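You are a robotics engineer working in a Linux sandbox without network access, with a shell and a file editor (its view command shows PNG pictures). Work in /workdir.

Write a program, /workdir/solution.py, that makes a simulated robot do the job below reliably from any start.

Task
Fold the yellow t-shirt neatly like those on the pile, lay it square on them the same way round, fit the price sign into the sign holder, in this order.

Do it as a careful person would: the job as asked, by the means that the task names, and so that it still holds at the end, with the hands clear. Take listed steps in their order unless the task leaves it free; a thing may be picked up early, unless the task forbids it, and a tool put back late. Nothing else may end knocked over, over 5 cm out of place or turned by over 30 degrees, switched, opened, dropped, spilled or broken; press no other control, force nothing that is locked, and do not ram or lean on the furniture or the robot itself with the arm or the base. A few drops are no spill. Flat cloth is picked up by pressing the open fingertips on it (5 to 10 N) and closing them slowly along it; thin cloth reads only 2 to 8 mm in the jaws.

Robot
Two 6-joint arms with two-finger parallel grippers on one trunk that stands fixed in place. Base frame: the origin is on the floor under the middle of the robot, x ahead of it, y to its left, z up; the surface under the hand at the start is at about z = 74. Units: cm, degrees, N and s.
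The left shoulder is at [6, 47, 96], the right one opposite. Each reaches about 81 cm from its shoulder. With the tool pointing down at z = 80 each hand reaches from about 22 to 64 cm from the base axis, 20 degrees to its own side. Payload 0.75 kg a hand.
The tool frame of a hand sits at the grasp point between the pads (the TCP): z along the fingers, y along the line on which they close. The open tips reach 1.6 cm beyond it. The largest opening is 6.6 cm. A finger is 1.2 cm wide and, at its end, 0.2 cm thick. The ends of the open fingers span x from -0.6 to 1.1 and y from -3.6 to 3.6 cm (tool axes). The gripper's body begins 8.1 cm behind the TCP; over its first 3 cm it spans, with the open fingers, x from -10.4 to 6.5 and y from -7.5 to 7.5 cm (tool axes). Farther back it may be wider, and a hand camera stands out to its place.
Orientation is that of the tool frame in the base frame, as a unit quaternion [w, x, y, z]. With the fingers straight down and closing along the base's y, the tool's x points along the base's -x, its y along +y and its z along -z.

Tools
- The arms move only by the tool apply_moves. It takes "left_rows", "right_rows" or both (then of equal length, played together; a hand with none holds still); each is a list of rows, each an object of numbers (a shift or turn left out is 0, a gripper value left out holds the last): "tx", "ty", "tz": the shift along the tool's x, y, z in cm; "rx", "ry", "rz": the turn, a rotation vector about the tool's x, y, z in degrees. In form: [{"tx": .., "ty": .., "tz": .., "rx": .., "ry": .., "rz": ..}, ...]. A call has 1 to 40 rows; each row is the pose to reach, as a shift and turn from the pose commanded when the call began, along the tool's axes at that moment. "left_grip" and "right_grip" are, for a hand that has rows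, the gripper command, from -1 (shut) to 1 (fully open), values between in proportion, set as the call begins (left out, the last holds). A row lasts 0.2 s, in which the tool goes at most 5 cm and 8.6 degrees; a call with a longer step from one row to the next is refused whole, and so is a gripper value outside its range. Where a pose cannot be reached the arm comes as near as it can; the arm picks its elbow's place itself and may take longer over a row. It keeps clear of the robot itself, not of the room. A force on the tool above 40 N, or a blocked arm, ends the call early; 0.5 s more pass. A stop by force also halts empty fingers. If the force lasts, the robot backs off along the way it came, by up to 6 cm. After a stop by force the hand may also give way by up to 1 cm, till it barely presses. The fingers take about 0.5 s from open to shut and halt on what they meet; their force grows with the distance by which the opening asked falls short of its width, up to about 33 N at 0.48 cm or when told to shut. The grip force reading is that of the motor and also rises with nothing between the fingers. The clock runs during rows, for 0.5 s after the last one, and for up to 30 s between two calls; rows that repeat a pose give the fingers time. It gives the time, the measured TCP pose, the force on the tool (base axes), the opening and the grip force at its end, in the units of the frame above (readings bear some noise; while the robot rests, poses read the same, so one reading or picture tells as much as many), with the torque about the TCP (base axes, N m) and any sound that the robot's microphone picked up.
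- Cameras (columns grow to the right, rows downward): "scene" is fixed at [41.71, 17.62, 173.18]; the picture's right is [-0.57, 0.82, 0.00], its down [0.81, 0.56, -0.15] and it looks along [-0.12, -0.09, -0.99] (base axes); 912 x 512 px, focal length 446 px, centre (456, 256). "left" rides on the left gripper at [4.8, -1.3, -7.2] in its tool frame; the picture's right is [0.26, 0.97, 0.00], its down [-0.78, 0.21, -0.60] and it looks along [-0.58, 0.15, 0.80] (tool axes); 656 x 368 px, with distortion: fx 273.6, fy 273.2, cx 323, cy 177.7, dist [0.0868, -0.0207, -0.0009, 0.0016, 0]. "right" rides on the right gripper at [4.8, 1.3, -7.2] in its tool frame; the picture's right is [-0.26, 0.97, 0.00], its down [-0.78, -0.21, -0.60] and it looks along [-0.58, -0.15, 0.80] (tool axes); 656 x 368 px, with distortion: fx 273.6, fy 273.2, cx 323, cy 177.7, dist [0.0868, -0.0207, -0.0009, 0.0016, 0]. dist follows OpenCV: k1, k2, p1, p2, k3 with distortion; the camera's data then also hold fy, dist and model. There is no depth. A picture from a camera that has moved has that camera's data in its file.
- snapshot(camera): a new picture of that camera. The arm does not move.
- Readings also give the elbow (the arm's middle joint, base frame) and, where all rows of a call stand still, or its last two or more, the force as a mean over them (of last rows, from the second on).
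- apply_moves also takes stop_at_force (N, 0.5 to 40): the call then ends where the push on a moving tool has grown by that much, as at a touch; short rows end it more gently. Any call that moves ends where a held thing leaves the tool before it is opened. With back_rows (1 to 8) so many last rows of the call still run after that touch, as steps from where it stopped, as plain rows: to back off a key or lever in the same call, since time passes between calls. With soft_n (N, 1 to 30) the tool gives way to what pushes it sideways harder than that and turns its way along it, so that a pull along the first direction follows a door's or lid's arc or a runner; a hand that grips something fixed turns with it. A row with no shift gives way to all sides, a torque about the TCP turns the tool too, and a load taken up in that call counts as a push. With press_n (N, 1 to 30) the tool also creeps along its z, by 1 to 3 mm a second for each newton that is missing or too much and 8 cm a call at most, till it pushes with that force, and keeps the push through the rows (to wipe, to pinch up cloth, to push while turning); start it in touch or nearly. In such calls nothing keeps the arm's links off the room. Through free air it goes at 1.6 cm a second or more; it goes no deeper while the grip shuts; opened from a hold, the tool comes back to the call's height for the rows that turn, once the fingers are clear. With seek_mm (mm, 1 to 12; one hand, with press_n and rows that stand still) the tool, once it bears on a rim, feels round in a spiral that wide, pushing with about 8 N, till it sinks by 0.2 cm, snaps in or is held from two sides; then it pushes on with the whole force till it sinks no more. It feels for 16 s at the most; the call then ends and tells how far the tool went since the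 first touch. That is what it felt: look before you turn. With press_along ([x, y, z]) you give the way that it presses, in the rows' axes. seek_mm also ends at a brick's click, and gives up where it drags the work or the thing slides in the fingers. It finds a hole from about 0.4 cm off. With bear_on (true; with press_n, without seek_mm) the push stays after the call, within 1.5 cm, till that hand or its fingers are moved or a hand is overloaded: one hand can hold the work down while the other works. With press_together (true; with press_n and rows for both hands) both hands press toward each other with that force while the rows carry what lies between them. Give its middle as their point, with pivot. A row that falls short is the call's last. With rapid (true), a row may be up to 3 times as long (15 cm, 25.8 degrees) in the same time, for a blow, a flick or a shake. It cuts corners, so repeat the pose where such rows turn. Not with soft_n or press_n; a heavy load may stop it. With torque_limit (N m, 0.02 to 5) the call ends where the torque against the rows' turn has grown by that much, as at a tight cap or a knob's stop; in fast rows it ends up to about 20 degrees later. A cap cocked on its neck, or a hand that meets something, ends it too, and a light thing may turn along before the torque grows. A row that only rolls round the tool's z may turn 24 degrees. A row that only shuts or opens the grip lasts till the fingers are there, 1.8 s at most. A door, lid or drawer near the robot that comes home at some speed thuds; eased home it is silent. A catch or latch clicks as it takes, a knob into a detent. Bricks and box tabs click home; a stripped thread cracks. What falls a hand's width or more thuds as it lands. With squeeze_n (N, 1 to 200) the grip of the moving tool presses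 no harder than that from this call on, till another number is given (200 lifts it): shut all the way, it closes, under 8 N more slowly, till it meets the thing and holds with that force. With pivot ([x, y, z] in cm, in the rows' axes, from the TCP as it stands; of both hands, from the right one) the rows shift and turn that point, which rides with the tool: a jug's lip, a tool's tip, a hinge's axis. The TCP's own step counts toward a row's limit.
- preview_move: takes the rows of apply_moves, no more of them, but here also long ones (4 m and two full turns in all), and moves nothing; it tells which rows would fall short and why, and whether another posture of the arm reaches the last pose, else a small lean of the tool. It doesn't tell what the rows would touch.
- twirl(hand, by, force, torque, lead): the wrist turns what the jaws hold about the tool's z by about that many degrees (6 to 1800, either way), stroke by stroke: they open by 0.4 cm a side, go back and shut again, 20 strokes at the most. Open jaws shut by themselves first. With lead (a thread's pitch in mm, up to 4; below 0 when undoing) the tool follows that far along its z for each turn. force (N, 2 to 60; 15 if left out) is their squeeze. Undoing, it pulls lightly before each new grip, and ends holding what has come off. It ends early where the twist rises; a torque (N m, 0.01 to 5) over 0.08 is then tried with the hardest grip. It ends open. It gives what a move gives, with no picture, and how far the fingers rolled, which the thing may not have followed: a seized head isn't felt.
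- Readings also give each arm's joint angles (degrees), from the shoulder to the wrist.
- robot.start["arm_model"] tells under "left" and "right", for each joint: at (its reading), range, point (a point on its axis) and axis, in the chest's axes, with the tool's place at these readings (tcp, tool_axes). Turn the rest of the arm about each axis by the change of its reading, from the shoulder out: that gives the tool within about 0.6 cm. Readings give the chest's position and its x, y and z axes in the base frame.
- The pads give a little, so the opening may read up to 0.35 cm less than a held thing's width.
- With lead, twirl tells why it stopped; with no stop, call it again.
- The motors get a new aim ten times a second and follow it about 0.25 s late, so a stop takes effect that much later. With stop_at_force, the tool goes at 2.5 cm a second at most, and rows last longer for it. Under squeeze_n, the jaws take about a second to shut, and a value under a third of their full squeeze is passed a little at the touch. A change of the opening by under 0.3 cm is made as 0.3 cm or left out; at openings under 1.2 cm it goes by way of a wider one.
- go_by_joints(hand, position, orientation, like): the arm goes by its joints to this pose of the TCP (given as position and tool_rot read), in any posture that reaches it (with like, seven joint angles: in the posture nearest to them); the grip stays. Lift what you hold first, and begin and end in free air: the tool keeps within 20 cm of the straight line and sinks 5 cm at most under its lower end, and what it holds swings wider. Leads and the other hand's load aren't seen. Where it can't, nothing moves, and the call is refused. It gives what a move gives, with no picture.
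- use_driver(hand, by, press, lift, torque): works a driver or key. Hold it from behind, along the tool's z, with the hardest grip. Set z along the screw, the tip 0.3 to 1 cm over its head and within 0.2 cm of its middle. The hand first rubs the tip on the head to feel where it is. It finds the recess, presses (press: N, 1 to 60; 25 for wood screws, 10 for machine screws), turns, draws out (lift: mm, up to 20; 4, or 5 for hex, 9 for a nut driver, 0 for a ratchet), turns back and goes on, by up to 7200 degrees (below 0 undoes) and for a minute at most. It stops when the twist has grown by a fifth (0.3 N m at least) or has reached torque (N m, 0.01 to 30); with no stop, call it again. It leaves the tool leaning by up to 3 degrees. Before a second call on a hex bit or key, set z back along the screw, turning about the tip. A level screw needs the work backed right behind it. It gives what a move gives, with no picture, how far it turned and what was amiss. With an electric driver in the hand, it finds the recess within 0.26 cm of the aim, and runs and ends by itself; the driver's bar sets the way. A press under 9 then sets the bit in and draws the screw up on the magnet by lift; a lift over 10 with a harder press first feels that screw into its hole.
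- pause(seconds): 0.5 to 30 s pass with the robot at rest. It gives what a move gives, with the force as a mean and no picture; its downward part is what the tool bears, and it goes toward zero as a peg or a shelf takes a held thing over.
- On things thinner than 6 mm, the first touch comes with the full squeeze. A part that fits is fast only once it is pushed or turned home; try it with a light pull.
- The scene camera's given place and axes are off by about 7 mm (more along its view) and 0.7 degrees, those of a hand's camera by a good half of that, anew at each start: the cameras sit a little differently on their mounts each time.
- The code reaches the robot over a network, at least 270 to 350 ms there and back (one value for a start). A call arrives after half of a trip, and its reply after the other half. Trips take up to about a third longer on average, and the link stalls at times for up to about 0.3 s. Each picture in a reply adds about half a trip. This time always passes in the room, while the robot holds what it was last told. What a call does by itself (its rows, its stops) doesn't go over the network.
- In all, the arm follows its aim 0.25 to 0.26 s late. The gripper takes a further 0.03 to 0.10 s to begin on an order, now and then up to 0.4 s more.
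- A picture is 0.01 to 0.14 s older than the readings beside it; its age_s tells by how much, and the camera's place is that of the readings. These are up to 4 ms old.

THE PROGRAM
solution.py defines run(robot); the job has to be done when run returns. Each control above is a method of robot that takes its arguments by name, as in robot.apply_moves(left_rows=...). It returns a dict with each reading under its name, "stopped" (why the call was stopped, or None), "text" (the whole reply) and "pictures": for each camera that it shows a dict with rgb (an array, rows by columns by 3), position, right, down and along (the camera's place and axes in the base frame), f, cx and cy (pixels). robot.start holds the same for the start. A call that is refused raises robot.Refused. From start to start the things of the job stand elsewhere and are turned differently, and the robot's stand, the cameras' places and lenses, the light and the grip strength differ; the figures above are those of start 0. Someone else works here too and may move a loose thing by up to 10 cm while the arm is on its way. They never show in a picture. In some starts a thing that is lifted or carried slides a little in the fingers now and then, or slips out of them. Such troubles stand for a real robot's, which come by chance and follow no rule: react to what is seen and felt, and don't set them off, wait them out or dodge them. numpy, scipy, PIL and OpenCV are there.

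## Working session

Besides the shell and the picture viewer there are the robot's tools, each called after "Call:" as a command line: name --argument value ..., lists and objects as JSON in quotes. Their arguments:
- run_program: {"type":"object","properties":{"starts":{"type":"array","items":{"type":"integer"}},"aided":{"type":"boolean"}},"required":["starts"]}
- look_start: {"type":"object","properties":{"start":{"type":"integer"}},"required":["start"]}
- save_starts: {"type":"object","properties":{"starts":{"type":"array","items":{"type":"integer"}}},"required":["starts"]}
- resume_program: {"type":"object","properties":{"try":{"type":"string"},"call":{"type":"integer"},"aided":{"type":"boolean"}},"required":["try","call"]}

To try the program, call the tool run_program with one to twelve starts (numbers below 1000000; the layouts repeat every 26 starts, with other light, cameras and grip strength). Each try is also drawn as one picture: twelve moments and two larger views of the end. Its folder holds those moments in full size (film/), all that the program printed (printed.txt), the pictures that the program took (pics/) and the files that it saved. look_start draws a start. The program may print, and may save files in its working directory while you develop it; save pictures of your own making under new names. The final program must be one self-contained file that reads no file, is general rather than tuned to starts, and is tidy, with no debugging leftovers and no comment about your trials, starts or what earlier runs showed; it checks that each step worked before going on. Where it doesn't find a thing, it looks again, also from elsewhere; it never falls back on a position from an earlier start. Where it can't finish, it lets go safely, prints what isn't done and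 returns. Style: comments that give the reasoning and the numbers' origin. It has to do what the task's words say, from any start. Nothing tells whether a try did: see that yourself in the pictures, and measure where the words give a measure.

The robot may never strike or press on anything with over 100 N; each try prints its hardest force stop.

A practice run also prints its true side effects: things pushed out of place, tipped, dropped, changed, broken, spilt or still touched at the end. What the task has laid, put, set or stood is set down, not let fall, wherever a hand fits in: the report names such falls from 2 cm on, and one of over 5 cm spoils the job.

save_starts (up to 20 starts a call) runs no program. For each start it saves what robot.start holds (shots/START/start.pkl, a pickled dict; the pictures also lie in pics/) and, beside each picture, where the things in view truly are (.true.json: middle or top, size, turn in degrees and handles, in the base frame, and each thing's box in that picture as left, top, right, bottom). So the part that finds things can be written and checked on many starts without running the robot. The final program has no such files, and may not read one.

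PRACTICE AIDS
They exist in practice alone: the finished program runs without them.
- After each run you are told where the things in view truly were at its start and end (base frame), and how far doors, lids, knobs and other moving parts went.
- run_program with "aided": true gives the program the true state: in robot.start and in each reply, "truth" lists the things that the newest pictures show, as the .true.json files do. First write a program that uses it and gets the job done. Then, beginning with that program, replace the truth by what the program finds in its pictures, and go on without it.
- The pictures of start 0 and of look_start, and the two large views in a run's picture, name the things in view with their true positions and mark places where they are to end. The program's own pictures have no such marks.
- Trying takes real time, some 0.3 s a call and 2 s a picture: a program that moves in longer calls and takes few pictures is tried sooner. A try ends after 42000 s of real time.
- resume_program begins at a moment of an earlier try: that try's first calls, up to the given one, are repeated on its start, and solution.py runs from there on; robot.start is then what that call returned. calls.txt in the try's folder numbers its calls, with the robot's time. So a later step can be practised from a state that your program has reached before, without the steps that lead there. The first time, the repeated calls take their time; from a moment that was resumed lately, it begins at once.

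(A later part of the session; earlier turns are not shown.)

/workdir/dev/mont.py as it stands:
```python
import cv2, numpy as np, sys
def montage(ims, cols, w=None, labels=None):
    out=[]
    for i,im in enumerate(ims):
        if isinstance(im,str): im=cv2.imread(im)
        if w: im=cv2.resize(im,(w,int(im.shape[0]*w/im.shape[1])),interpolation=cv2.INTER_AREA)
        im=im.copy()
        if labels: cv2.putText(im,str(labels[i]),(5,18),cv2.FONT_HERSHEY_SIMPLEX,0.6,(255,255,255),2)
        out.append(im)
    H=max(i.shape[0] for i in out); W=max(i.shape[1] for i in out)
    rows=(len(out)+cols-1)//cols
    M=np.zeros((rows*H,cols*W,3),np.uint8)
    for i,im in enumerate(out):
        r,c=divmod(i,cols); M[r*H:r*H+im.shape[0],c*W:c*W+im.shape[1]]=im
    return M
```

Call:
run_program --starts '[356,357,358,359,360,361,362,363,364,365,366,367]'

```text
start 356: the program ran to its end; ended at 527 s after 276 calls; force stops 0; side effects: none; picture: runs/060_start356/film.png
truly, at the start (base frame, cm): yellow t-shirt middle [56.0, 39.6, 77.2], its own corners (two of the hem, then the upper outer ends) [[47.8, 38.0, 74.2], [54.7, 40.0, 74.2], [61.0, 29.4, 74.1], [50.0, 46.9, 74.1]], the middle of its top edge [63.8, 37.3, 74.5], 19% lying open; price sign middle [50.3, -12.3, 76.5], turned -67.0 degrees; sign holder top [43.5, 1.0, 74.6], turned -90.0 degrees; folded yellow t-shirt middle [65.9, 6.9, 77.1], turned -109.0 degrees; folded yellow t-shirt middle [65.7, 7.5, 75.0], turned -112.0 degrees; lacquer tin middle [51.0, -26.0, 77.1], turned 0.0 degrees
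truly, at the end (base frame, cm): yellow t-shirt middle [65.1, 5.8, 79.2], its own corners (two of the hem, then the upper outer ends) [[74.0, 4.5, 78.3], [72.8, -4.5, 78.3], [66.2, 8.2, 79.4], [68.6, 2.9, 78.3]], the middle of its top edge [74.2, 1.6, 79.1], 30% lying open; price sign middle [43.6, 1.0, 77.1], turned -91.0 degrees; sign holder top [43.5, 1.0, 74.6], turned -90.0 degrees; lacquer tin middle [50.5, -46.0, 77.1], turned 0.0 degrees; striped napkin middle [55.9, 71.3, 76.5], its own corners [[48.1, 72.8, 74.1], [52.1, 65.0, 74.2], [51.5, 62.2, 74.1], [66.1, 75.6, 75.0]], 19% lying open
Done: the t-shirt lies folded on the pile, and the price sign is in its holder.

start 357: the program ran to its end; ended at 395 s after 214 calls; force stops 0; side effects: none; picture: runs/060_start357/film.png
truly, at the start (base frame, cm): yellow t-shirt middle [60.5, 17.1, 77.2], its own corners (two of the hem, then the upper outer ends) [[52.3, 16.2, 74.2], [59.3, 17.6, 74.2], [64.7, 6.5, 74.1], [55.3, 24.9, 74.1]], the middle of its top edge [68.1, 14.2, 74.5], 19% lying open; price sign middle [34.6, -15.6, 76.5], turned -66.0 degrees; sign holder top [38.5, -14.0, 74.6], turned -90.0 degrees; folded yellow t-shirt middle [57.4, -16.0, 77.1], turned -83.0 degrees; folded yellow t-shirt middle [57.5, -15.3, 75.0], turned -86.0 degrees; lacquer tin middle [46.0, -41.0, 77.1], turned 0.0 degrees
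truly, at the end (base frame, cm): yellow t-shirt middle [54.0, -14.4, 79.2], its own corners (two of the hem, then the upper outer ends) [[63.4, -11.0, 78.3], [64.5, -20.0, 78.3], [54.2, -12.3, 79.0], [57.5, -15.4, 78.9]], the middle of its top edge [64.2, -14.6, 78.8], 29% lying open; price sign middle [38.4, -14.2, 77.1], turned -90.0 degrees; sign holder top [38.5, -14.0, 74.6], turned -90.0 degrees; lacquer tin middle [45.5, -61.0, 77.1], turned 0.0 degrees; lacquer tin middle [47.0, -51.0, 77.1], turned 0.0 degrees; striped napkin middle [50.9, 56.3, 76.5], its own corners [[43.1, 57.8, 74.1], [47.0, 50.0, 74.2], [46.5, 47.2, 74.1], [61.1, 60.6, 75.0]], 19% lying open; lacquer tin middle [46.0, -41.0, 77.1], turned 0.0 degrees
Done: the t-shirt lies folded on the pile, and the price sign is in its holder.

start 358: the program ran to its end; ended at 397 s after 212 calls; force stops 0; side effects: none; picture: runs/060_start358/film.png
truly, at the start (base frame, cm): yellow t-shirt middle [58.6, 23.6, 77.2], its own corners (two of the hem, then the upper outer ends) [[50.4, 24.7, 74.2], [57.5, 24.4, 74.2], [60.2, 12.4, 74.1], [55.3, 32.4, 74.1]], the middle of its top edge [65.3, 19.0, 74.5], 20% lying open; price sign middle [40.7, -16.9, 76.5], turned -94.0 degrees; sign holder top [33.5, -9.0, 74.6], turned -90.0 degrees; lacquer tin middle [41.0, -36.0, 77.1], turned 0.0 degrees; folded yellow t-shirt middle [64.8, -2.3, 77.1], turned -73.0 degrees; folded yellow t-shirt middle [64.6, -1.6, 75.0], turned -76.0 degrees; lacquer tin middle [42.0, -46.0, 77.1], turned 0.0 degrees
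truly, at the end (base frame, cm): yellow t-shirt middle [62.1, -1.2, 79.4], its own corners (two of the hem, then the upper outer ends) [[70.2, 2.9, 78.3], [74.4, -3.4, 78.3], [62.9, 3.5, 79.7], [62.9, -3.2, 78.3]], the middle of its top edge [72.4, 1.0, 78.8], 29% lying open; price sign middle [33.4, -8.9, 77.1], turned -90.0 degrees; sign holder top [33.5, -9.0, 74.6], turned -90.0 degrees; lacquer tin middle [40.5, -56.0, 77.1], turned 0.0 degrees; striped napkin middle [45.9, 61.3, 76.5], its own corners [[38.1, 62.8, 74.1], [42.0, 55.0, 74.2], [41.5, 52.2, 74.1], [56.1, 65.6, 75.0]], 19% lying open; lacquer tin middle [42.0, -46.0, 77.1], turned 0.0 degrees; lacquer tin middle [41.0, -36.0, 77.1], turned 0.0 degrees
Done: the t-shirt lies folded on the pile, and the price sign is in its holder.

start 359: the program ran to its end; ended at 411 s after 224 calls; force stops 0; side effects: none; picture: runs/060_start359/film.png
truly, at the start (base frame, cm): yellow t-shirt middle [55.0, 35.1, 77.2], its own corners (two of the hem, then the upper outer ends) [[46.8, 33.4, 74.2], [53.7, 35.5, 74.2], [60.1, 25.0, 74.1], [49.0, 42.3, 74.1]], the middle of its top edge [62.8, 32.9, 74.5], 19% lying open; price sign middle [38.9, -13.5, 76.5], turned -66.0 degrees; sign holder top [38.5, -4.0, 74.6], turned -90.0 degrees; folded yellow t-shirt middle [57.0, -1.8, 77.1], turned -102.0 degrees; folded yellow t-shirt middle [56.9, -1.8, 75.0], turned -105.0 degrees; lacquer tin middle [46.0, -31.0, 77.1], turned 0.0 degrees; striped napkin middle [50.9, 66.3, 76.5], its own corners [[43.1, 67.8, 74.1], [47.1, 60.0, 74.2], [46.5, 57.2, 74.1], [61.1, 70.6, 75.0]], 19% lying open; cinnamon tin middle [70.0, 55.0, 76.3], turned -90.0 degrees
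truly, at the end (base frame, cm): yellow t-shirt middle [58.7, -1.4, 79.3], its own corners (two of the hem, then the upper outer ends) [[68.2, -1.8, 78.3], [67.9, -10.0, 78.4], [61.6, 1.6, 79.1], [60.6, -5.0, 78.8]], the middle of its top edge [68.5, -3.9, 78.9], 28% lying open; price sign middle [38.4, -3.9, 77.1], turned -90.0 degrees; sign holder top [38.5, -4.0, 74.6], turned -90.0 degrees; lacquer tin middle [45.5, -51.0, 77.1], turned 0.0 degrees; striped napkin middle [50.9, 66.3, 76.5], its own corners [[43.1, 67.8, 74.1], [47.1, 60.0, 74.2], [46.5, 57.2, 74.1], [61.1, 70.6, 75.0]], 19% lying open; lacquer tin middle [47.0, -41.0, 77.1], turned 0.0 degrees
Done: the t-shirt lies folded on the pile, and the price sign is in its holder.

start 360: the program ran to its end; ended at 382 s after 207 calls; force stops 0; side effects: none; picture: runs/060_start360/film.png
truly, at the start (base frame, cm): yellow t-shirt middle [62.4, 34.2, 77.2], its own corners (two of the hem, then the upper outer ends) [[54.2, 35.8, 74.2], [61.3, 35.0, 74.2], [63.1, 22.8, 74.1], [59.7, 43.1, 74.1]], the middle of its top edge [68.7, 29.0, 74.5], 19% lying open; price sign middle [34.7, -16.5, 76.5], turned -102.0 degrees; sign holder top [38.5, -4.0, 74.6], turned -90.0 degrees; folded yellow t-shirt middle [60.7, -5.4, 77.1], turned -97.0 degrees; folded yellow t-shirt middle [60.5, -5.7, 75.0], turned -100.0 degrees; lacquer tin middle [46.0, -31.0, 77.1], turned 0.0 degrees
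truly, at the end (base frame, cm): yellow t-shirt middle [56.8, -5.6, 79.5], its own corners (two of the hem, then the upper outer ends) [[66.6, -6.8, 78.3], [66.8, -14.1, 78.0], [58.4, -2.4, 79.6], [59.8, -7.8, 78.2]], the middle of its top edge [67.1, -7.2, 79.2], 27% lying open; price sign middle [38.4, -4.1, 77.1], turned -90.0 degrees; sign holder top [38.5, -4.0, 74.6], turned -90.0 degrees; lacquer tin middle [45.5, -51.0, 77.1], turned 0.0 degrees; striped napkin middle [50.9, 66.3, 76.5], its own corners [[43.1, 67.8, 74.1], [47.1, 60.0, 74.2], [46.5, 57.2, 74.1], [61.1, 70.6, 75.0]], 19% lying open; lacquer tin middle [47.0, -41.0, 77.1], turned 0.0 degrees
Done: the t-shirt lies folded on the pile, and the price sign is in its holder.

start 361: the program ran to its end; ended at 478 s after 260 calls; force stops 0; side effects: none; picture: runs/060_start361/film.png
truly, at the start (base frame, cm): yellow t-shirt middle [57.9, 29.6, 77.2], its own corners (two of the hem, then the upper outer ends) [[49.6, 29.2, 74.2], [56.7, 30.1, 74.2], [61.4, 18.7, 74.1], [53.1, 37.7, 74.1]], the middle of its top edge [65.3, 26.2, 74.5], 19% lying open; price sign middle [46.4, -18.3, 76.5], turned -68.0 degrees; sign holder top [43.5, -9.0, 74.6], turned -90.0 degrees; lacquer tin middle [51.0, -36.0, 77.1], turned 0.0 degrees; folded yellow t-shirt middle [65.8, -10.1, 77.1], turned -83.0 degrees; folded yellow t-shirt middle [65.9, -9.4, 75.0], turned -86.0 degrees
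truly, at the end (base frame, cm): yellow t-shirt middle [61.5, -8.2, 79.4], its own corners (two of the hem, then the upper outer ends) [[68.8, -8.0, 78.3], [71.6, -16.2, 78.3], [63.6, -4.6, 79.0], [64.4, -10.7, 79.1]], the middle of its top edge [72.2, -11.2, 78.8], 29% lying open; price sign middle [43.4, -8.9, 77.1], turned -90.0 degrees; sign holder top [43.5, -9.0, 74.6], turned -90.0 degrees; lacquer tin middle [50.5, -56.0, 77.1], turned 0.0 degrees; lacquer tin middle [52.0, -46.0, 77.1], turned 0.0 degrees
Done: the t-shirt lies folded on the pile, and the price sign is in its holder.

start 362: the program ran to its end; ended at 493 s after 271 calls; force stops 0; side effects: none; picture: runs/060_start362/film.png
truly, at the start (base frame, cm): yellow t-shirt middle [50.4, 37.1, 77.2], its own corners (two of the hem, then the upper outer ends) [[42.1, 37.0, 74.2], [49.2, 37.7, 74.2], [53.4, 26.1, 74.1], [46.0, 45.3, 74.1]], the middle of its top edge [57.7, 33.3, 74.5], 19% lying open; price sign middle [44.4, -10.8, 76.5], turned -124.0 degrees; sign holder top [33.5, 1.0, 74.6], turned -90.0 degrees; lacquer tin middle [41.0, -26.0, 77.1], turned 0.0 degrees; folded yellow t-shirt middle [55.8, 6.0, 77.1], turned -88.0 degrees; folded yellow t-shirt middle [55.7, 6.4, 75.0], turned -90.0 degrees; lacquer tin middle [42.0, -36.0, 77.1], turned 0.0 degrees
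truly, at the end (base frame, cm): yellow t-shirt middle [52.1, 8.4, 79.7], its own corners (two of the hem, then the upper outer ends) [[61.2, 9.8, 78.6], [61.8, 6.5, 78.3], [54.4, 12.7, 79.9], [54.8, 6.7, 78.7]], the middle of its top edge [62.8, 7.9, 78.5], 27% lying open; price sign middle [33.5, 1.1, 77.1], turned -92.0 degrees; lacquer tin middle [40.5, -46.0, 77.1], turned 0.0 degrees; lacquer tin middle [42.0, -36.0, 77.1], turned 0.0 degrees
Done: the t-shirt lies folded on the pile, and the price sign is in its holder.

start 363: the program ran to its end; ended at 568 s after 299 calls; force stops 0; side effects: none; picture: runs/060_start363/film.png
truly, at the start (base frame, cm): yellow t-shirt middle [57.1, 24.5, 77.2], its own corners (two of the hem, then the upper outer ends) [[48.9, 25.7, 74.2], [56.0, 25.3, 74.2], [58.5, 13.2, 74.1], [54.0, 33.3, 74.1]], the middle of its top edge [63.7, 19.8, 74.5], 19% lying open; price sign middle [46.6, -17.8, 76.5], turned -70.0 degrees; sign holder top [43.5, -4.0, 74.6], turned -90.0 degrees; lacquer tin middle [51.0, -31.0, 77.1], turned 0.0 degrees; folded yellow t-shirt middle [64.4, -1.7, 77.1], turned -67.0 degrees; folded yellow t-shirt middle [64.1, -1.5, 75.0], turned -70.0 degrees
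truly, at the end (base frame, cm): yellow t-shirt middle [62.8, -1.0, 79.3], its own corners (two of the hem, then the upper outer ends) [[71.4, 6.1, 78.3], [74.7, -0.1, 78.3], [62.7, 2.9, 79.2], [66.4, -2.9, 78.2]], the middle of its top edge [71.9, 1.9, 78.7], 28% lying open; price sign middle [43.6, -4.0, 77.1], turned -90.0 degrees; lacquer tin middle [50.5, -51.0, 77.1], turned 0.0 degrees; striped napkin middle [55.9, 66.3, 76.5], its own corners [[48.1, 67.8, 74.1], [52.1, 60.0, 74.2], [51.5, 57.2, 74.1], [66.1, 70.6, 75.0]], 19% lying open; lacquer tin middle [52.0, -41.0, 77.1], turned 0.0 degrees
Done: the t-shirt lies folded on the pile, and the price sign is in its holder.

start 364: the program ran to its end; ended at 400 s after 226 calls; force stops 0; side effects: none; picture: runs/060_start364/film.png
truly, at the start (base frame, cm): yellow t-shirt middle [47.8, 38.2, 77.2], its own corners (two of the hem, then the upper outer ends) [[39.8, 35.8, 74.2], [46.5, 38.4, 74.2], [53.7, 28.5, 74.1], [41.3, 44.9, 74.1]], the middle of its top edge [55.8, 36.6, 74.5], 19% lying open; price sign middle [32.0, -7.2, 76.5], turned -63.0 degrees; sign holder top [33.5, 1.0, 74.6], turned -90.0 degrees; folded yellow t-shirt middle [50.3, 3.6, 77.1], turned -86.0 degrees; folded yellow t-shirt middle [50.3, 4.1, 75.0], turned -89.0 degrees; lacquer tin middle [41.0, -26.0, 77.1], turned 0.0 degrees; lacquer tin middle [42.0, -36.0, 77.1], turned 0.0 degrees
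truly, at the end (base frame, cm): yellow t-shirt middle [49.9, 3.7, 79.6], its own corners (two of the hem, then the upper outer ends) [[60.0, 4.0, 78.3], [58.8, -0.7, 78.7], [49.8, 6.3, 79.5], [51.5, -1.4, 78.3]], the middle of its top edge [59.8, 4.7, 79.4], 26% lying open; price sign middle [33.5, 1.1, 77.1], turned -90.0 degrees; lacquer tin middle [40.5, -46.0, 77.1], turned 0.0 degrees; striped napkin middle [45.9, 71.3, 76.5], its own corners [[38.1, 72.8, 74.1], [42.1, 65.0, 74.2], [41.5, 62.2, 74.1], [56.1, 75.6, 75.0]], 19% lying open; lacquer tin middle [42.0, -36.0, 77.1], turned 0.0 degrees
Done: the t-shirt lies folded on the pile, and the price sign is in its holder.

start 365: the program ran to its end; ended at 403 s after 234 calls; force stops 0; side effects: none; picture: runs/060_start365/film.png
truly, at the start (base frame, cm): yellow t-shirt middle [54.6, 22.5, 77.2], its own corners (two of the hem, then the upper outer ends) [[46.5, 24.6, 74.2], [53.6, 23.4, 74.2], [54.7, 11.1, 74.1], [52.5, 31.6, 74.1]], the middle of its top edge [60.6, 17.0, 74.5], 19% lying open; price sign middle [40.5, -13.0, 76.5], turned -100.0 degrees; sign holder top [38.5, -4.0, 74.6], turned -90.0 degrees; folded yellow t-shirt middle [57.2, -1.8, 77.1], turned -76.0 degrees; lacquer tin middle [46.0, -31.0, 77.1], turned 0.0 degrees; folded yellow t-shirt middle [57.1, -0.9, 75.0], turned -78.0 degrees; striped napkin middle [50.9, 66.3, 76.5], its own corners [[43.1, 67.8, 74.1], [47.1, 60.0, 74.2], [46.5, 57.2, 74.1], [61.1, 70.6, 75.0]], 19% lying open; cinnamon tin middle [70.0, 55.0, 76.3], turned -90.0 degrees; lacquer tin middle [47.0, -41.0, 77.1], turned 0.0 degrees; chocolate pack middle [70.0, 60.5, 76.5], turned 0.0 degrees
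truly, at the end (base frame, cm): yellow t-shirt middle [53.7, -4.3, 79.4], its own corners (two of the hem, then the upper outer ends) [[61.8, -3.9, 78.3], [65.5, -11.2, 78.3], [55.5, -0.4, 79.3], [54.1, -6.9, 79.1]], the middle of its top edge [63.9, -2.9, 79.4], 28% lying open; price sign middle [38.6, -4.0, 77.1], turned -90.0 degrees; sign holder top [38.5, -4.0, 74.6], turned -90.0 degrees; lacquer tin middle [45.5, -51.0, 77.1], turned 0.0 degrees; striped napkin middle [50.9, 66.3, 76.5], its own corners [[43.1, 67.8, 74.1], [47.1, 60.0, 74.2], [46.5, 57.2, 74.1], [61.1, 70.6, 75.0]], 19% lying open; lacquer tin middle [47.0, -41.0, 77.1], turned 0.0 degrees
Done: the t-shirt lies folded on the pile, and the price sign is in its holder.

start 366: the program ran to its end; ended at 409 s after 232 calls; force stops 1, the hardest at 40 N; side effects: none; picture: runs/060_start366/film.png
truly, at the start (base frame, cm): yellow t-shirt middle [53.9, 14.6, 77.2], its own corners (two of the hem, then the upper outer ends) [[45.9, 12.1, 74.2], [52.5, 14.8, 74.2], [60.0, 5.0, 74.1], [47.2, 21.2, 74.1]], the middle of its top edge [61.9, 13.2, 74.5], 19% lying open; price sign middle [37.7, -30.6, 76.5], turned -76.0 degrees; sign holder top [33.5, -19.0, 74.6], turned -90.0 degrees; folded yellow t-shirt middle [55.6, -19.7, 77.1], turned -88.0 degrees; folded yellow t-shirt middle [55.5, -19.4, 75.0], turned -91.0 degrees; lacquer tin middle [41.0, -46.0, 77.1], turned 0.0 degrees
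truly, at the end (base frame, cm): yellow t-shirt middle [53.3, -18.2, 79.4], its own corners (two of the hem, then the upper outer ends) [[62.9, -17.6, 78.3], [63.6, -22.6, 78.4], [55.5, -14.3, 79.1], [53.7, -20.5, 78.4]], the middle of its top edge [63.2, -17.1, 79.4], 27% lying open; price sign middle [33.4, -19.0, 77.1], turned -91.0 degrees; sign holder top [33.5, -19.0, 74.6], turned -90.0 degrees; lacquer tin middle [40.5, -66.0, 77.1], turned 0.0 degrees; lacquer tin middle [42.0, -56.0, 77.1], turned 0.0 degrees; lacquer tin middle [41.0, -46.0, 77.1], turned 0.0 degrees; striped napkin middle [45.9, 51.3, 76.5], its own corners [[38.1, 52.8, 74.1], [42.0, 45.0, 74.2], [41.5, 42.2, 74.1], [56.1, 55.6, 75.0]], 19% lying open
Done: the t-shirt lies folded on the pile, and the price sign is in its holder.

start 367: the program ran to its end; ended at 398 s after 219 calls; force stops 0; side effects: none; picture: runs/060_start367/film.png
truly, at the start (base frame, cm): yellow t-shirt middle [61.9, 24.0, 77.2], its own corners (two of the hem, then the upper outer ends) [[53.6, 24.7, 74.2], [60.8, 24.7, 74.2], [63.8, 12.7, 74.1], [58.3, 32.6, 74.1]], the middle of its top edge [68.7, 19.6, 74.5], 19% lying open; price sign middle [35.1, -24.3, 76.5], turned -67.0 degrees; sign holder top [38.5, -14.0, 74.6], turned -90.0 degrees; folded yellow t-shirt middle [55.4, -16.3, 77.1], turned -72.0 degrees; folded yellow t-shirt middle [55.2, -15.6, 75.0], turned -75.0 degrees; lacquer tin middle [46.0, -41.0, 77.1], turned 0.0 degrees; lacquer tin middle [47.0, -51.0, 77.1], turned 0.0 degrees
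truly, at the end (base frame, cm): yellow t-shirt middle [53.3, -13.5, 79.6], its own corners (two of the hem, then the upper outer ends) [[61.4, -12.2, 78.7], [64.6, -17.0, 78.3], [55.9, -10.4, 80.7], [55.4, -13.8, 78.5]], the middle of its top edge [63.9, -13.6, 78.7], 29% lying open; price sign middle [38.6, -13.9, 77.1], turned -89.0 degrees; sign holder top [38.5, -14.0, 74.6], turned -90.0 degrees; lacquer tin middle [45.5, -61.0, 77.1], turned 0.0 degrees; lacquer tin middle [47.0, -51.0, 77.1], turned 0.0 degrees; striped napkin middle [50.9, 56.3, 76.5], its own corners [[43.1, 57.8, 74.1], [47.0, 50.0, 74.2], [46.5, 47.2, 74.1], [61.0, 60.6, 75.0]], 19% lying open; lacquer tin middle [46.0, -41.0, 77.1], turned 0.0 degrees
Done: the t-shirt lies folded on the pile, and the price sign is in its holder.
```

```bash
cd /workdir && python3 dev/un.py 060 "356 357 358 359 360 361 362 363 364 365 366 367" packet 11 4 && python3 dev/neat.py 060 2>&1 | tail -14; python3 dev/sz.py 060 2>&1 | tail -14; grep -n -i "stop" runs/060_start366/calls.txt | grep -v stop_at_force | cut -c1-300 | head
```

```text
060 356 chest [ 0.1 -0.8] -3 con 0.72 juts [1.] neck by print [11.1 -1.4] by seam None true  cam [  8.   4. 169.]
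060 357 chest [-0.3  0.4] -1 con 0.74 juts [2.] neck by print [10.6  0.1] by seam [10.1  0.3] true  cam [ -5.  -3. 170.]
060 358 chest [ 0.3 -1.1] -4 con 0.51 juts [0.7] neck by print [11.3 -1.8] by seam [10.3 -1. ] true  cam [ -3.  20. 172.]
060 359 chest [-0.7  0.2] -2 con 0.68 juts [0.8] neck by print [10.3 -0.2] by seam [ 9.7 -0.2] true  cam [-14.   3. 173.]
060 360 chest [0.2 0.2] -1 con 0.73 juts [0.4] neck by print [11.2 -0.1] by seam [10.4  0.1] true  cam [ 14.   9. 208.]
060 361 chest [ 0.2 -0.2] -3 con 0.67 juts [1.1] neck by print [11.1 -0.9] by seam [10.4 -0.5] true  cam [  3.  38. 166.]
060 362 chest [-0.7 -1.2] -8 con 0.69 juts [1.3] neck by print [10.2 -2.8] by seam None true  cam [-15.  58. 202.]
060 363 chest [-0.3 -1. ] -3 con 0.69 juts [0.8] neck by print [10.7 -1.5] by seam [ 9.9 -1.3] true  cam [ -7.  13. 174.]
060 364 chest [-0.7  1.1] 1 con 0.63 juts [0.4] neck by print [10.3  1.3] by seam [9.7 0.9] true  cam [-16. -13. 206.]
060 365 chest [-0.5  0.3] -4 con 0.68 juts [0.7] neck by print [10.5 -0.4] by seam [9.7 0. ] true  cam [  7.  28. 168.]
060 366 chest [-0.4  0.3] 2 con 0.46 juts [1.] neck by print [10.5  0.7] by seam [10.2  0.5] true  cam [-45.  31. 201.]
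060 367 chest [-1.1 -0.9] -3 con 0.60 juts [1.4] neck by print [ 9.8 -1.5] by seam [ 9.5 -1. ] true  cam [  9.  12. 173.]
060 356 near -12.0 far 10.1 right -10.8 left 10.4 | L 22.1 W 21.2 | rect 22.1 x 20.5 turn   6 fill 0.72 |-10.4.. 9.2  -8.2..10.0   1.1..10.4
060 357 near -11.9 far 10.8 right -10.0 left 11.6 | L 22.7 W 21.6 | rect 22.5 x 21.2 turn   3 fill 0.78 | -9.6..10.1  -7.7..11.2  -2.5..11.6
060 358 near -11.9 far 11.6 right -10.4 left  9.7 | L 23.5 W 20.1 | rect 23.5 x 20.1 turn   0 fill 0.91 | -9.8.. 9.7 -10.1.. 9.6 -10.3.. 9.7
060 359 near -12.2 far 10.6 right  -9.1 left 10.3 | L 22.8 W 19.4 | rect 22.8 x 19.4 turn   0 fill 0.85 | -8.8.. 9.5  -8.9..10.1  -4.0..10.3
060 360 near -11.5 far 11.7 right  -9.5 left 10.1 | L 23.2 W 19.6 | rect 22.8 x 19.6 turn   2 fill 0.94 | -9.2.. 9.5  -8.8.. 9.7  -9.5..10.1
060 361 near -12.7 far 11.4 right -10.1 left 10.8 | L 24.1 W 20.9 | rect 23.5 x 20.7 turn   3 fill 0.90 |-10.1..10.5  -9.4..10.6  -9.2..10.8
060 362 near -12.4 far 10.6 right  -9.2 left 11.1 | L 23.0 W 20.3 | rect 23.1 x 20.1 turn  -1 fill 0.91 | -8.2..10.9  -8.7..10.9  -9.0..10.9
060 363 near -11.8 far 10.3 right -10.4 left  9.5 | L 22.1 W 19.9 | rect 22.1 x 19.9 turn   0 fill 0.94 | -9.4.. 9.5 -10.2.. 9.4 -10.2.. 9.5
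060 364 near -12.0 far 10.8 right  -9.4 left  9.4 | L 22.8 W 18.8 | rect 22.8 x 18.8 turn   0 fill 0.93 | -9.1.. 8.6  -9.1.. 9.2  -9.3.. 9.4
060 365 near -12.7 far 11.1 right  -9.5 left 10.2 | L 23.8 W 19.7 | rect 23.6 x 19.8 turn   1 fill 0.89 | -8.5..10.1  -9.2..10.1  -9.5..10.1
060 366 near -12.8 far 11.6 right -10.0 left  9.8 | L 24.4 W 19.8 | rect 24.4 x 19.8 turn   0 fill 0.91 | -9.5.. 9.7  -9.9.. 9.8  -9.7.. 9.8
060 367 near -12.7 far 11.3 right -10.0 left 11.1 | L 24.0 W 21.1 | rect 23.6 x 21.2 turn   2 fill 0.87 | -9.1.. 9.8  -9.6..10.7  -9.9..10.9
```

View /workdir/view/a.jpg

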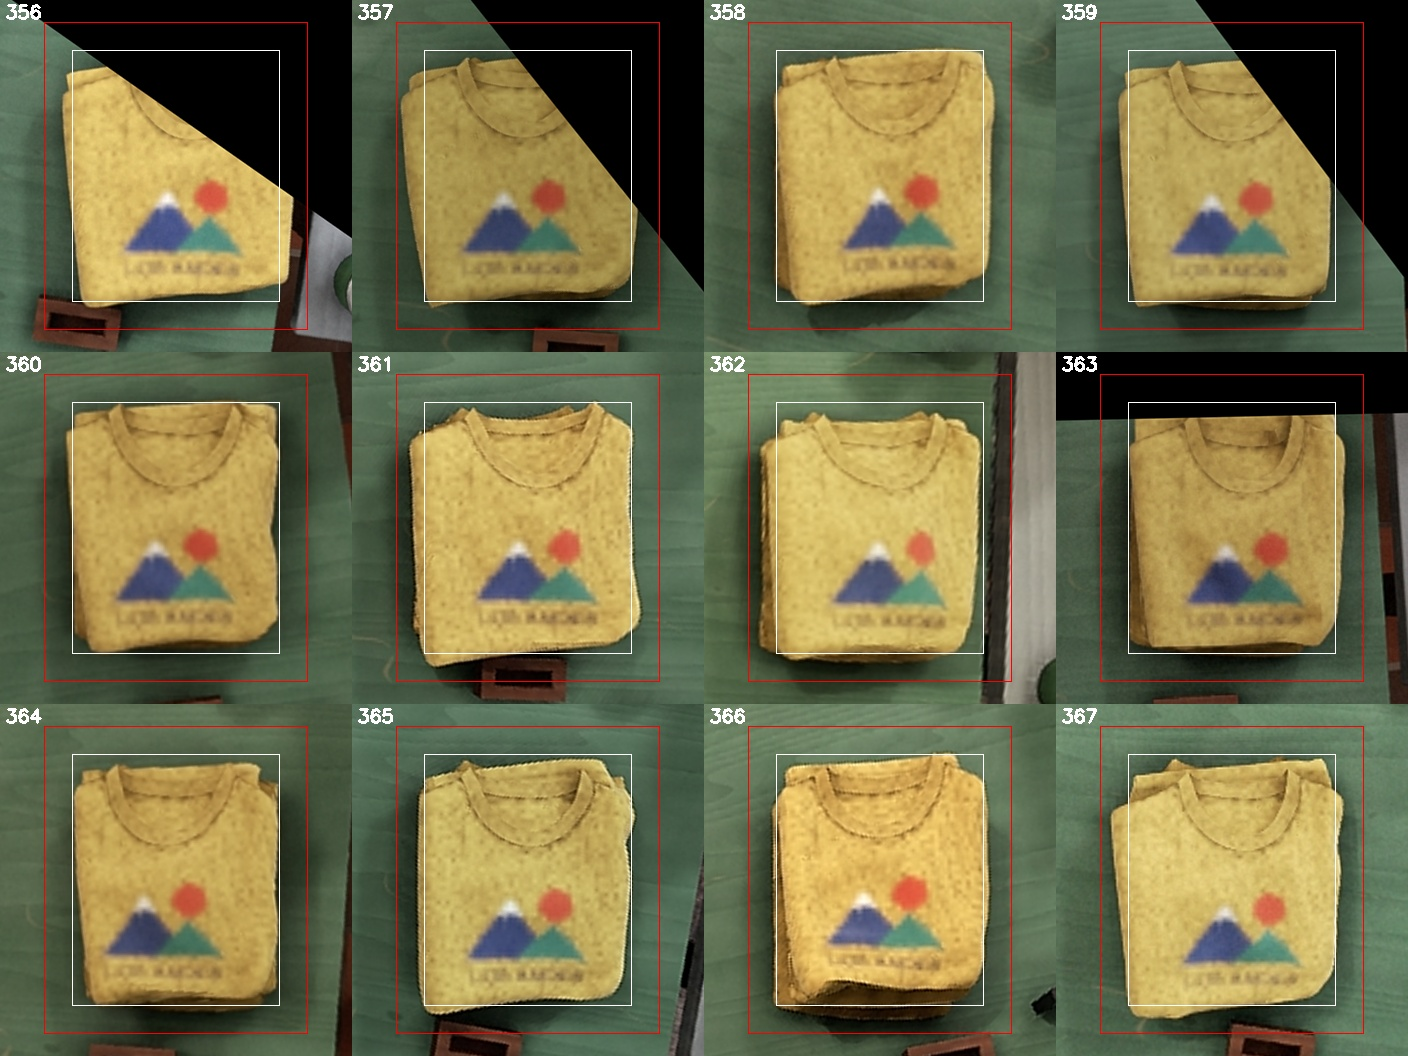

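```bash
cd /workdir; head -c 600 runs/060_start366/calls.txt; echo; awk '{print length($0)}' runs/060_start366/calls.txt | sort -n | tail -1; grep -n -i "force\|stopped" runs/060_start366/calls.txt | cut -c1-160 | head -20; ls runs/060_start366/pics | tr '\n' ' '
```

```text
1 2.7 s go_by_joints
2 5.0 s go_by_joints
3 5.3 s snapshot
4 11.1 s apply_moves
5 11.4 s snapshot
6 13.3 s apply_moves
7 13.6 s snapshot
8 16.1 s apply_moves
9 16.3 s snapshot
10 18.3 s apply_moves
11 18.6 s snapshot
12 20.3 s apply_moves
13 20.6 s snapshot
14 22.8 s apply_moves
15 23.0 s snapshot
16 26.6 s go_by_joints
17 29.2 s go_by_joints
18 29.5 s snapshot
19 30.0 s snapshot
20 30.7 s snapshot
21 35.9 s apply_moves
22 36.2 s snapshot
23 37.4 s apply_moves
24 39.6 s go_by_joints
25 41.8 s snapshot
26 46.4 s apply_moves
27 46.7 s snapshot
28 48.8 s apply_moves
29 51.7 s apply_moves
30 53.9 
24
000_left.json 000_left.png 000_right.json 000_right.png 000_scene.json 000_scene.png 003_scene.json 003_scene.png 006_scene.json 006_scene.png 008_scene.json 008_scene.png 010_scene.json 010_scene.png 012_scene.json 012_scene.png 014_scene.json 014_scene.png 016_scene.json 016_scene.png 020_scene.json 020_scene.png 021_scene.json 021_scene.png 022_scene.json 022_scene.png 025_right.json 025_right.png 028_scene.json 028_scene.png 030_scene.json 030_scene.png 040_scene.json 040_scene.png 042_scene.json 042_scene.png 052_scene.json 052_scene.png 055_left.json 055_left.png 058_scene.json 058_scene.png 062_left.json 062_left.png 069_right.json 069_right.png 072_right.json 072_right.png 076_scene.json 076_scene.png 077_scene.json 077_scene.png 078_scene.json 078_scene.png 081_scene.json 081_scene.png 112_scene.json 112_scene.png 114_scene.json 114_scene.png 147_scene.json 147_scene.png 148_scene.json 148_scene.png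 150_scene.json 150_scene.png 164_scene.json 164_scene.png 166_scene.json 166_scene.png 191_scene.json 191_scene.png 192_scene.json 192_scene.png 194_scene.json 194_scene.png 202_scene.json 202_scene.png 204_scene.json 204_scene.png 212_scene.json 212_scene.png 213_scene.json 213_scene.png 219_right.json 219_right.png 224_right.json 224_right.png 258_right.json 258_right.png 
```

View /workdir/runs/060_start366/film.png

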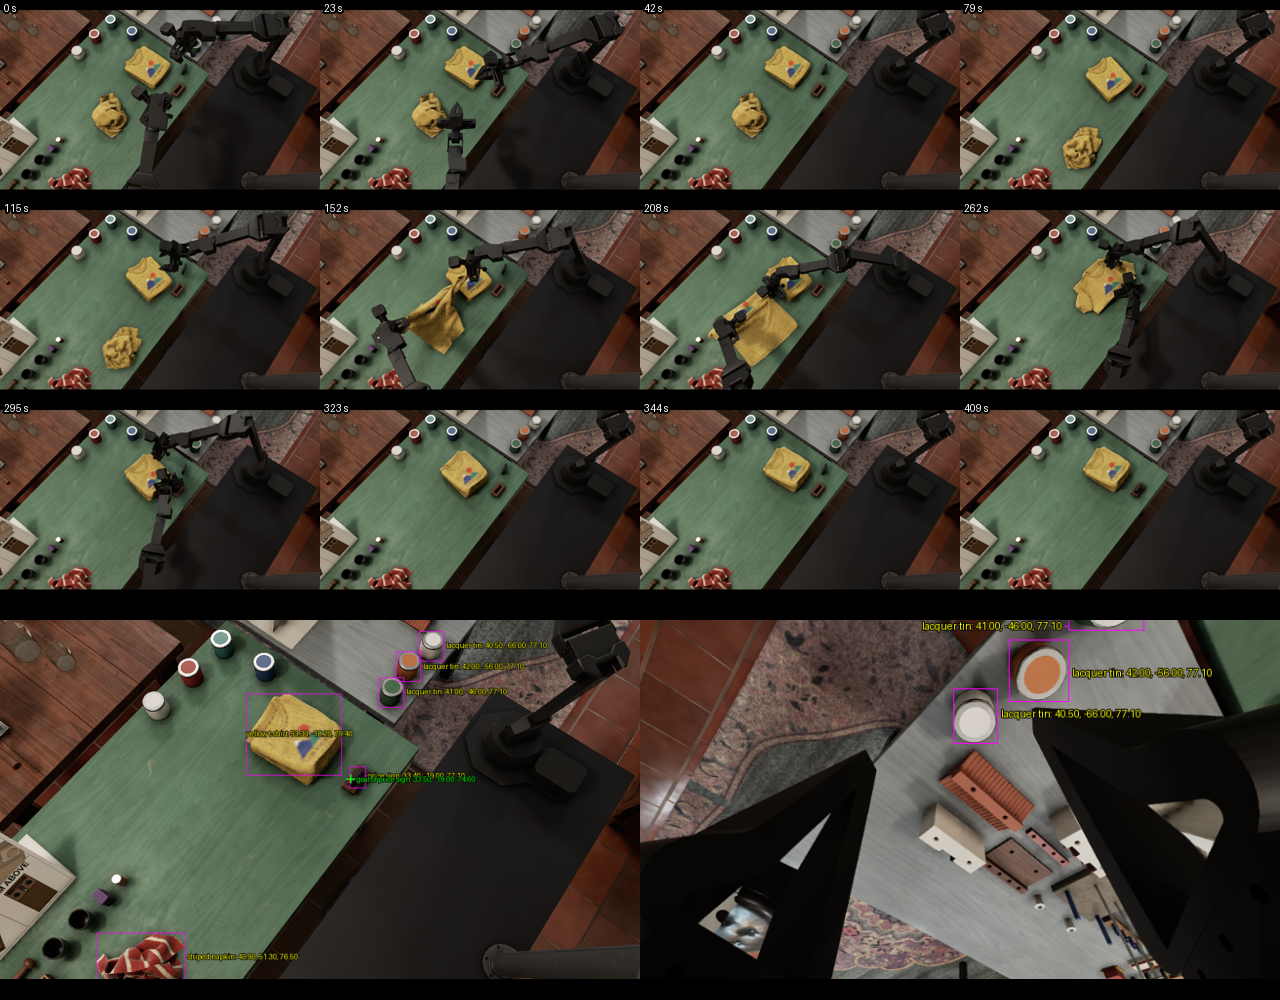

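```bash
cd /workdir && python3 - <<'E'
import cv2,numpy as np
d='runs/060_start366/pics/'
a=cv2.imread(d+'213_scene.png'); print(a.shape)
s=a.shape[1]/640
x,y=int(295*s),int(115*s)
c=cv2.resize(a[max(y-95,0):y+95,x-105:x+105],None,fx=3.6,fy=3.6,interpolation=cv2.INTER_CUBIC)
h=[cv2.imread(d+n+'_right.png') for n in ('219','258')]
h=np.vstack(h); 
H=max(c.shape[0],h.shape[0])
pad=lambda i:np.pad(i,((0,H-i.shape[0]),(0,0),(0,0)))
cv2.imwrite('view/a.jpg',np.hstack([pad(c),pad(h)]))
E
```

```text
(512, 912, 3)
```

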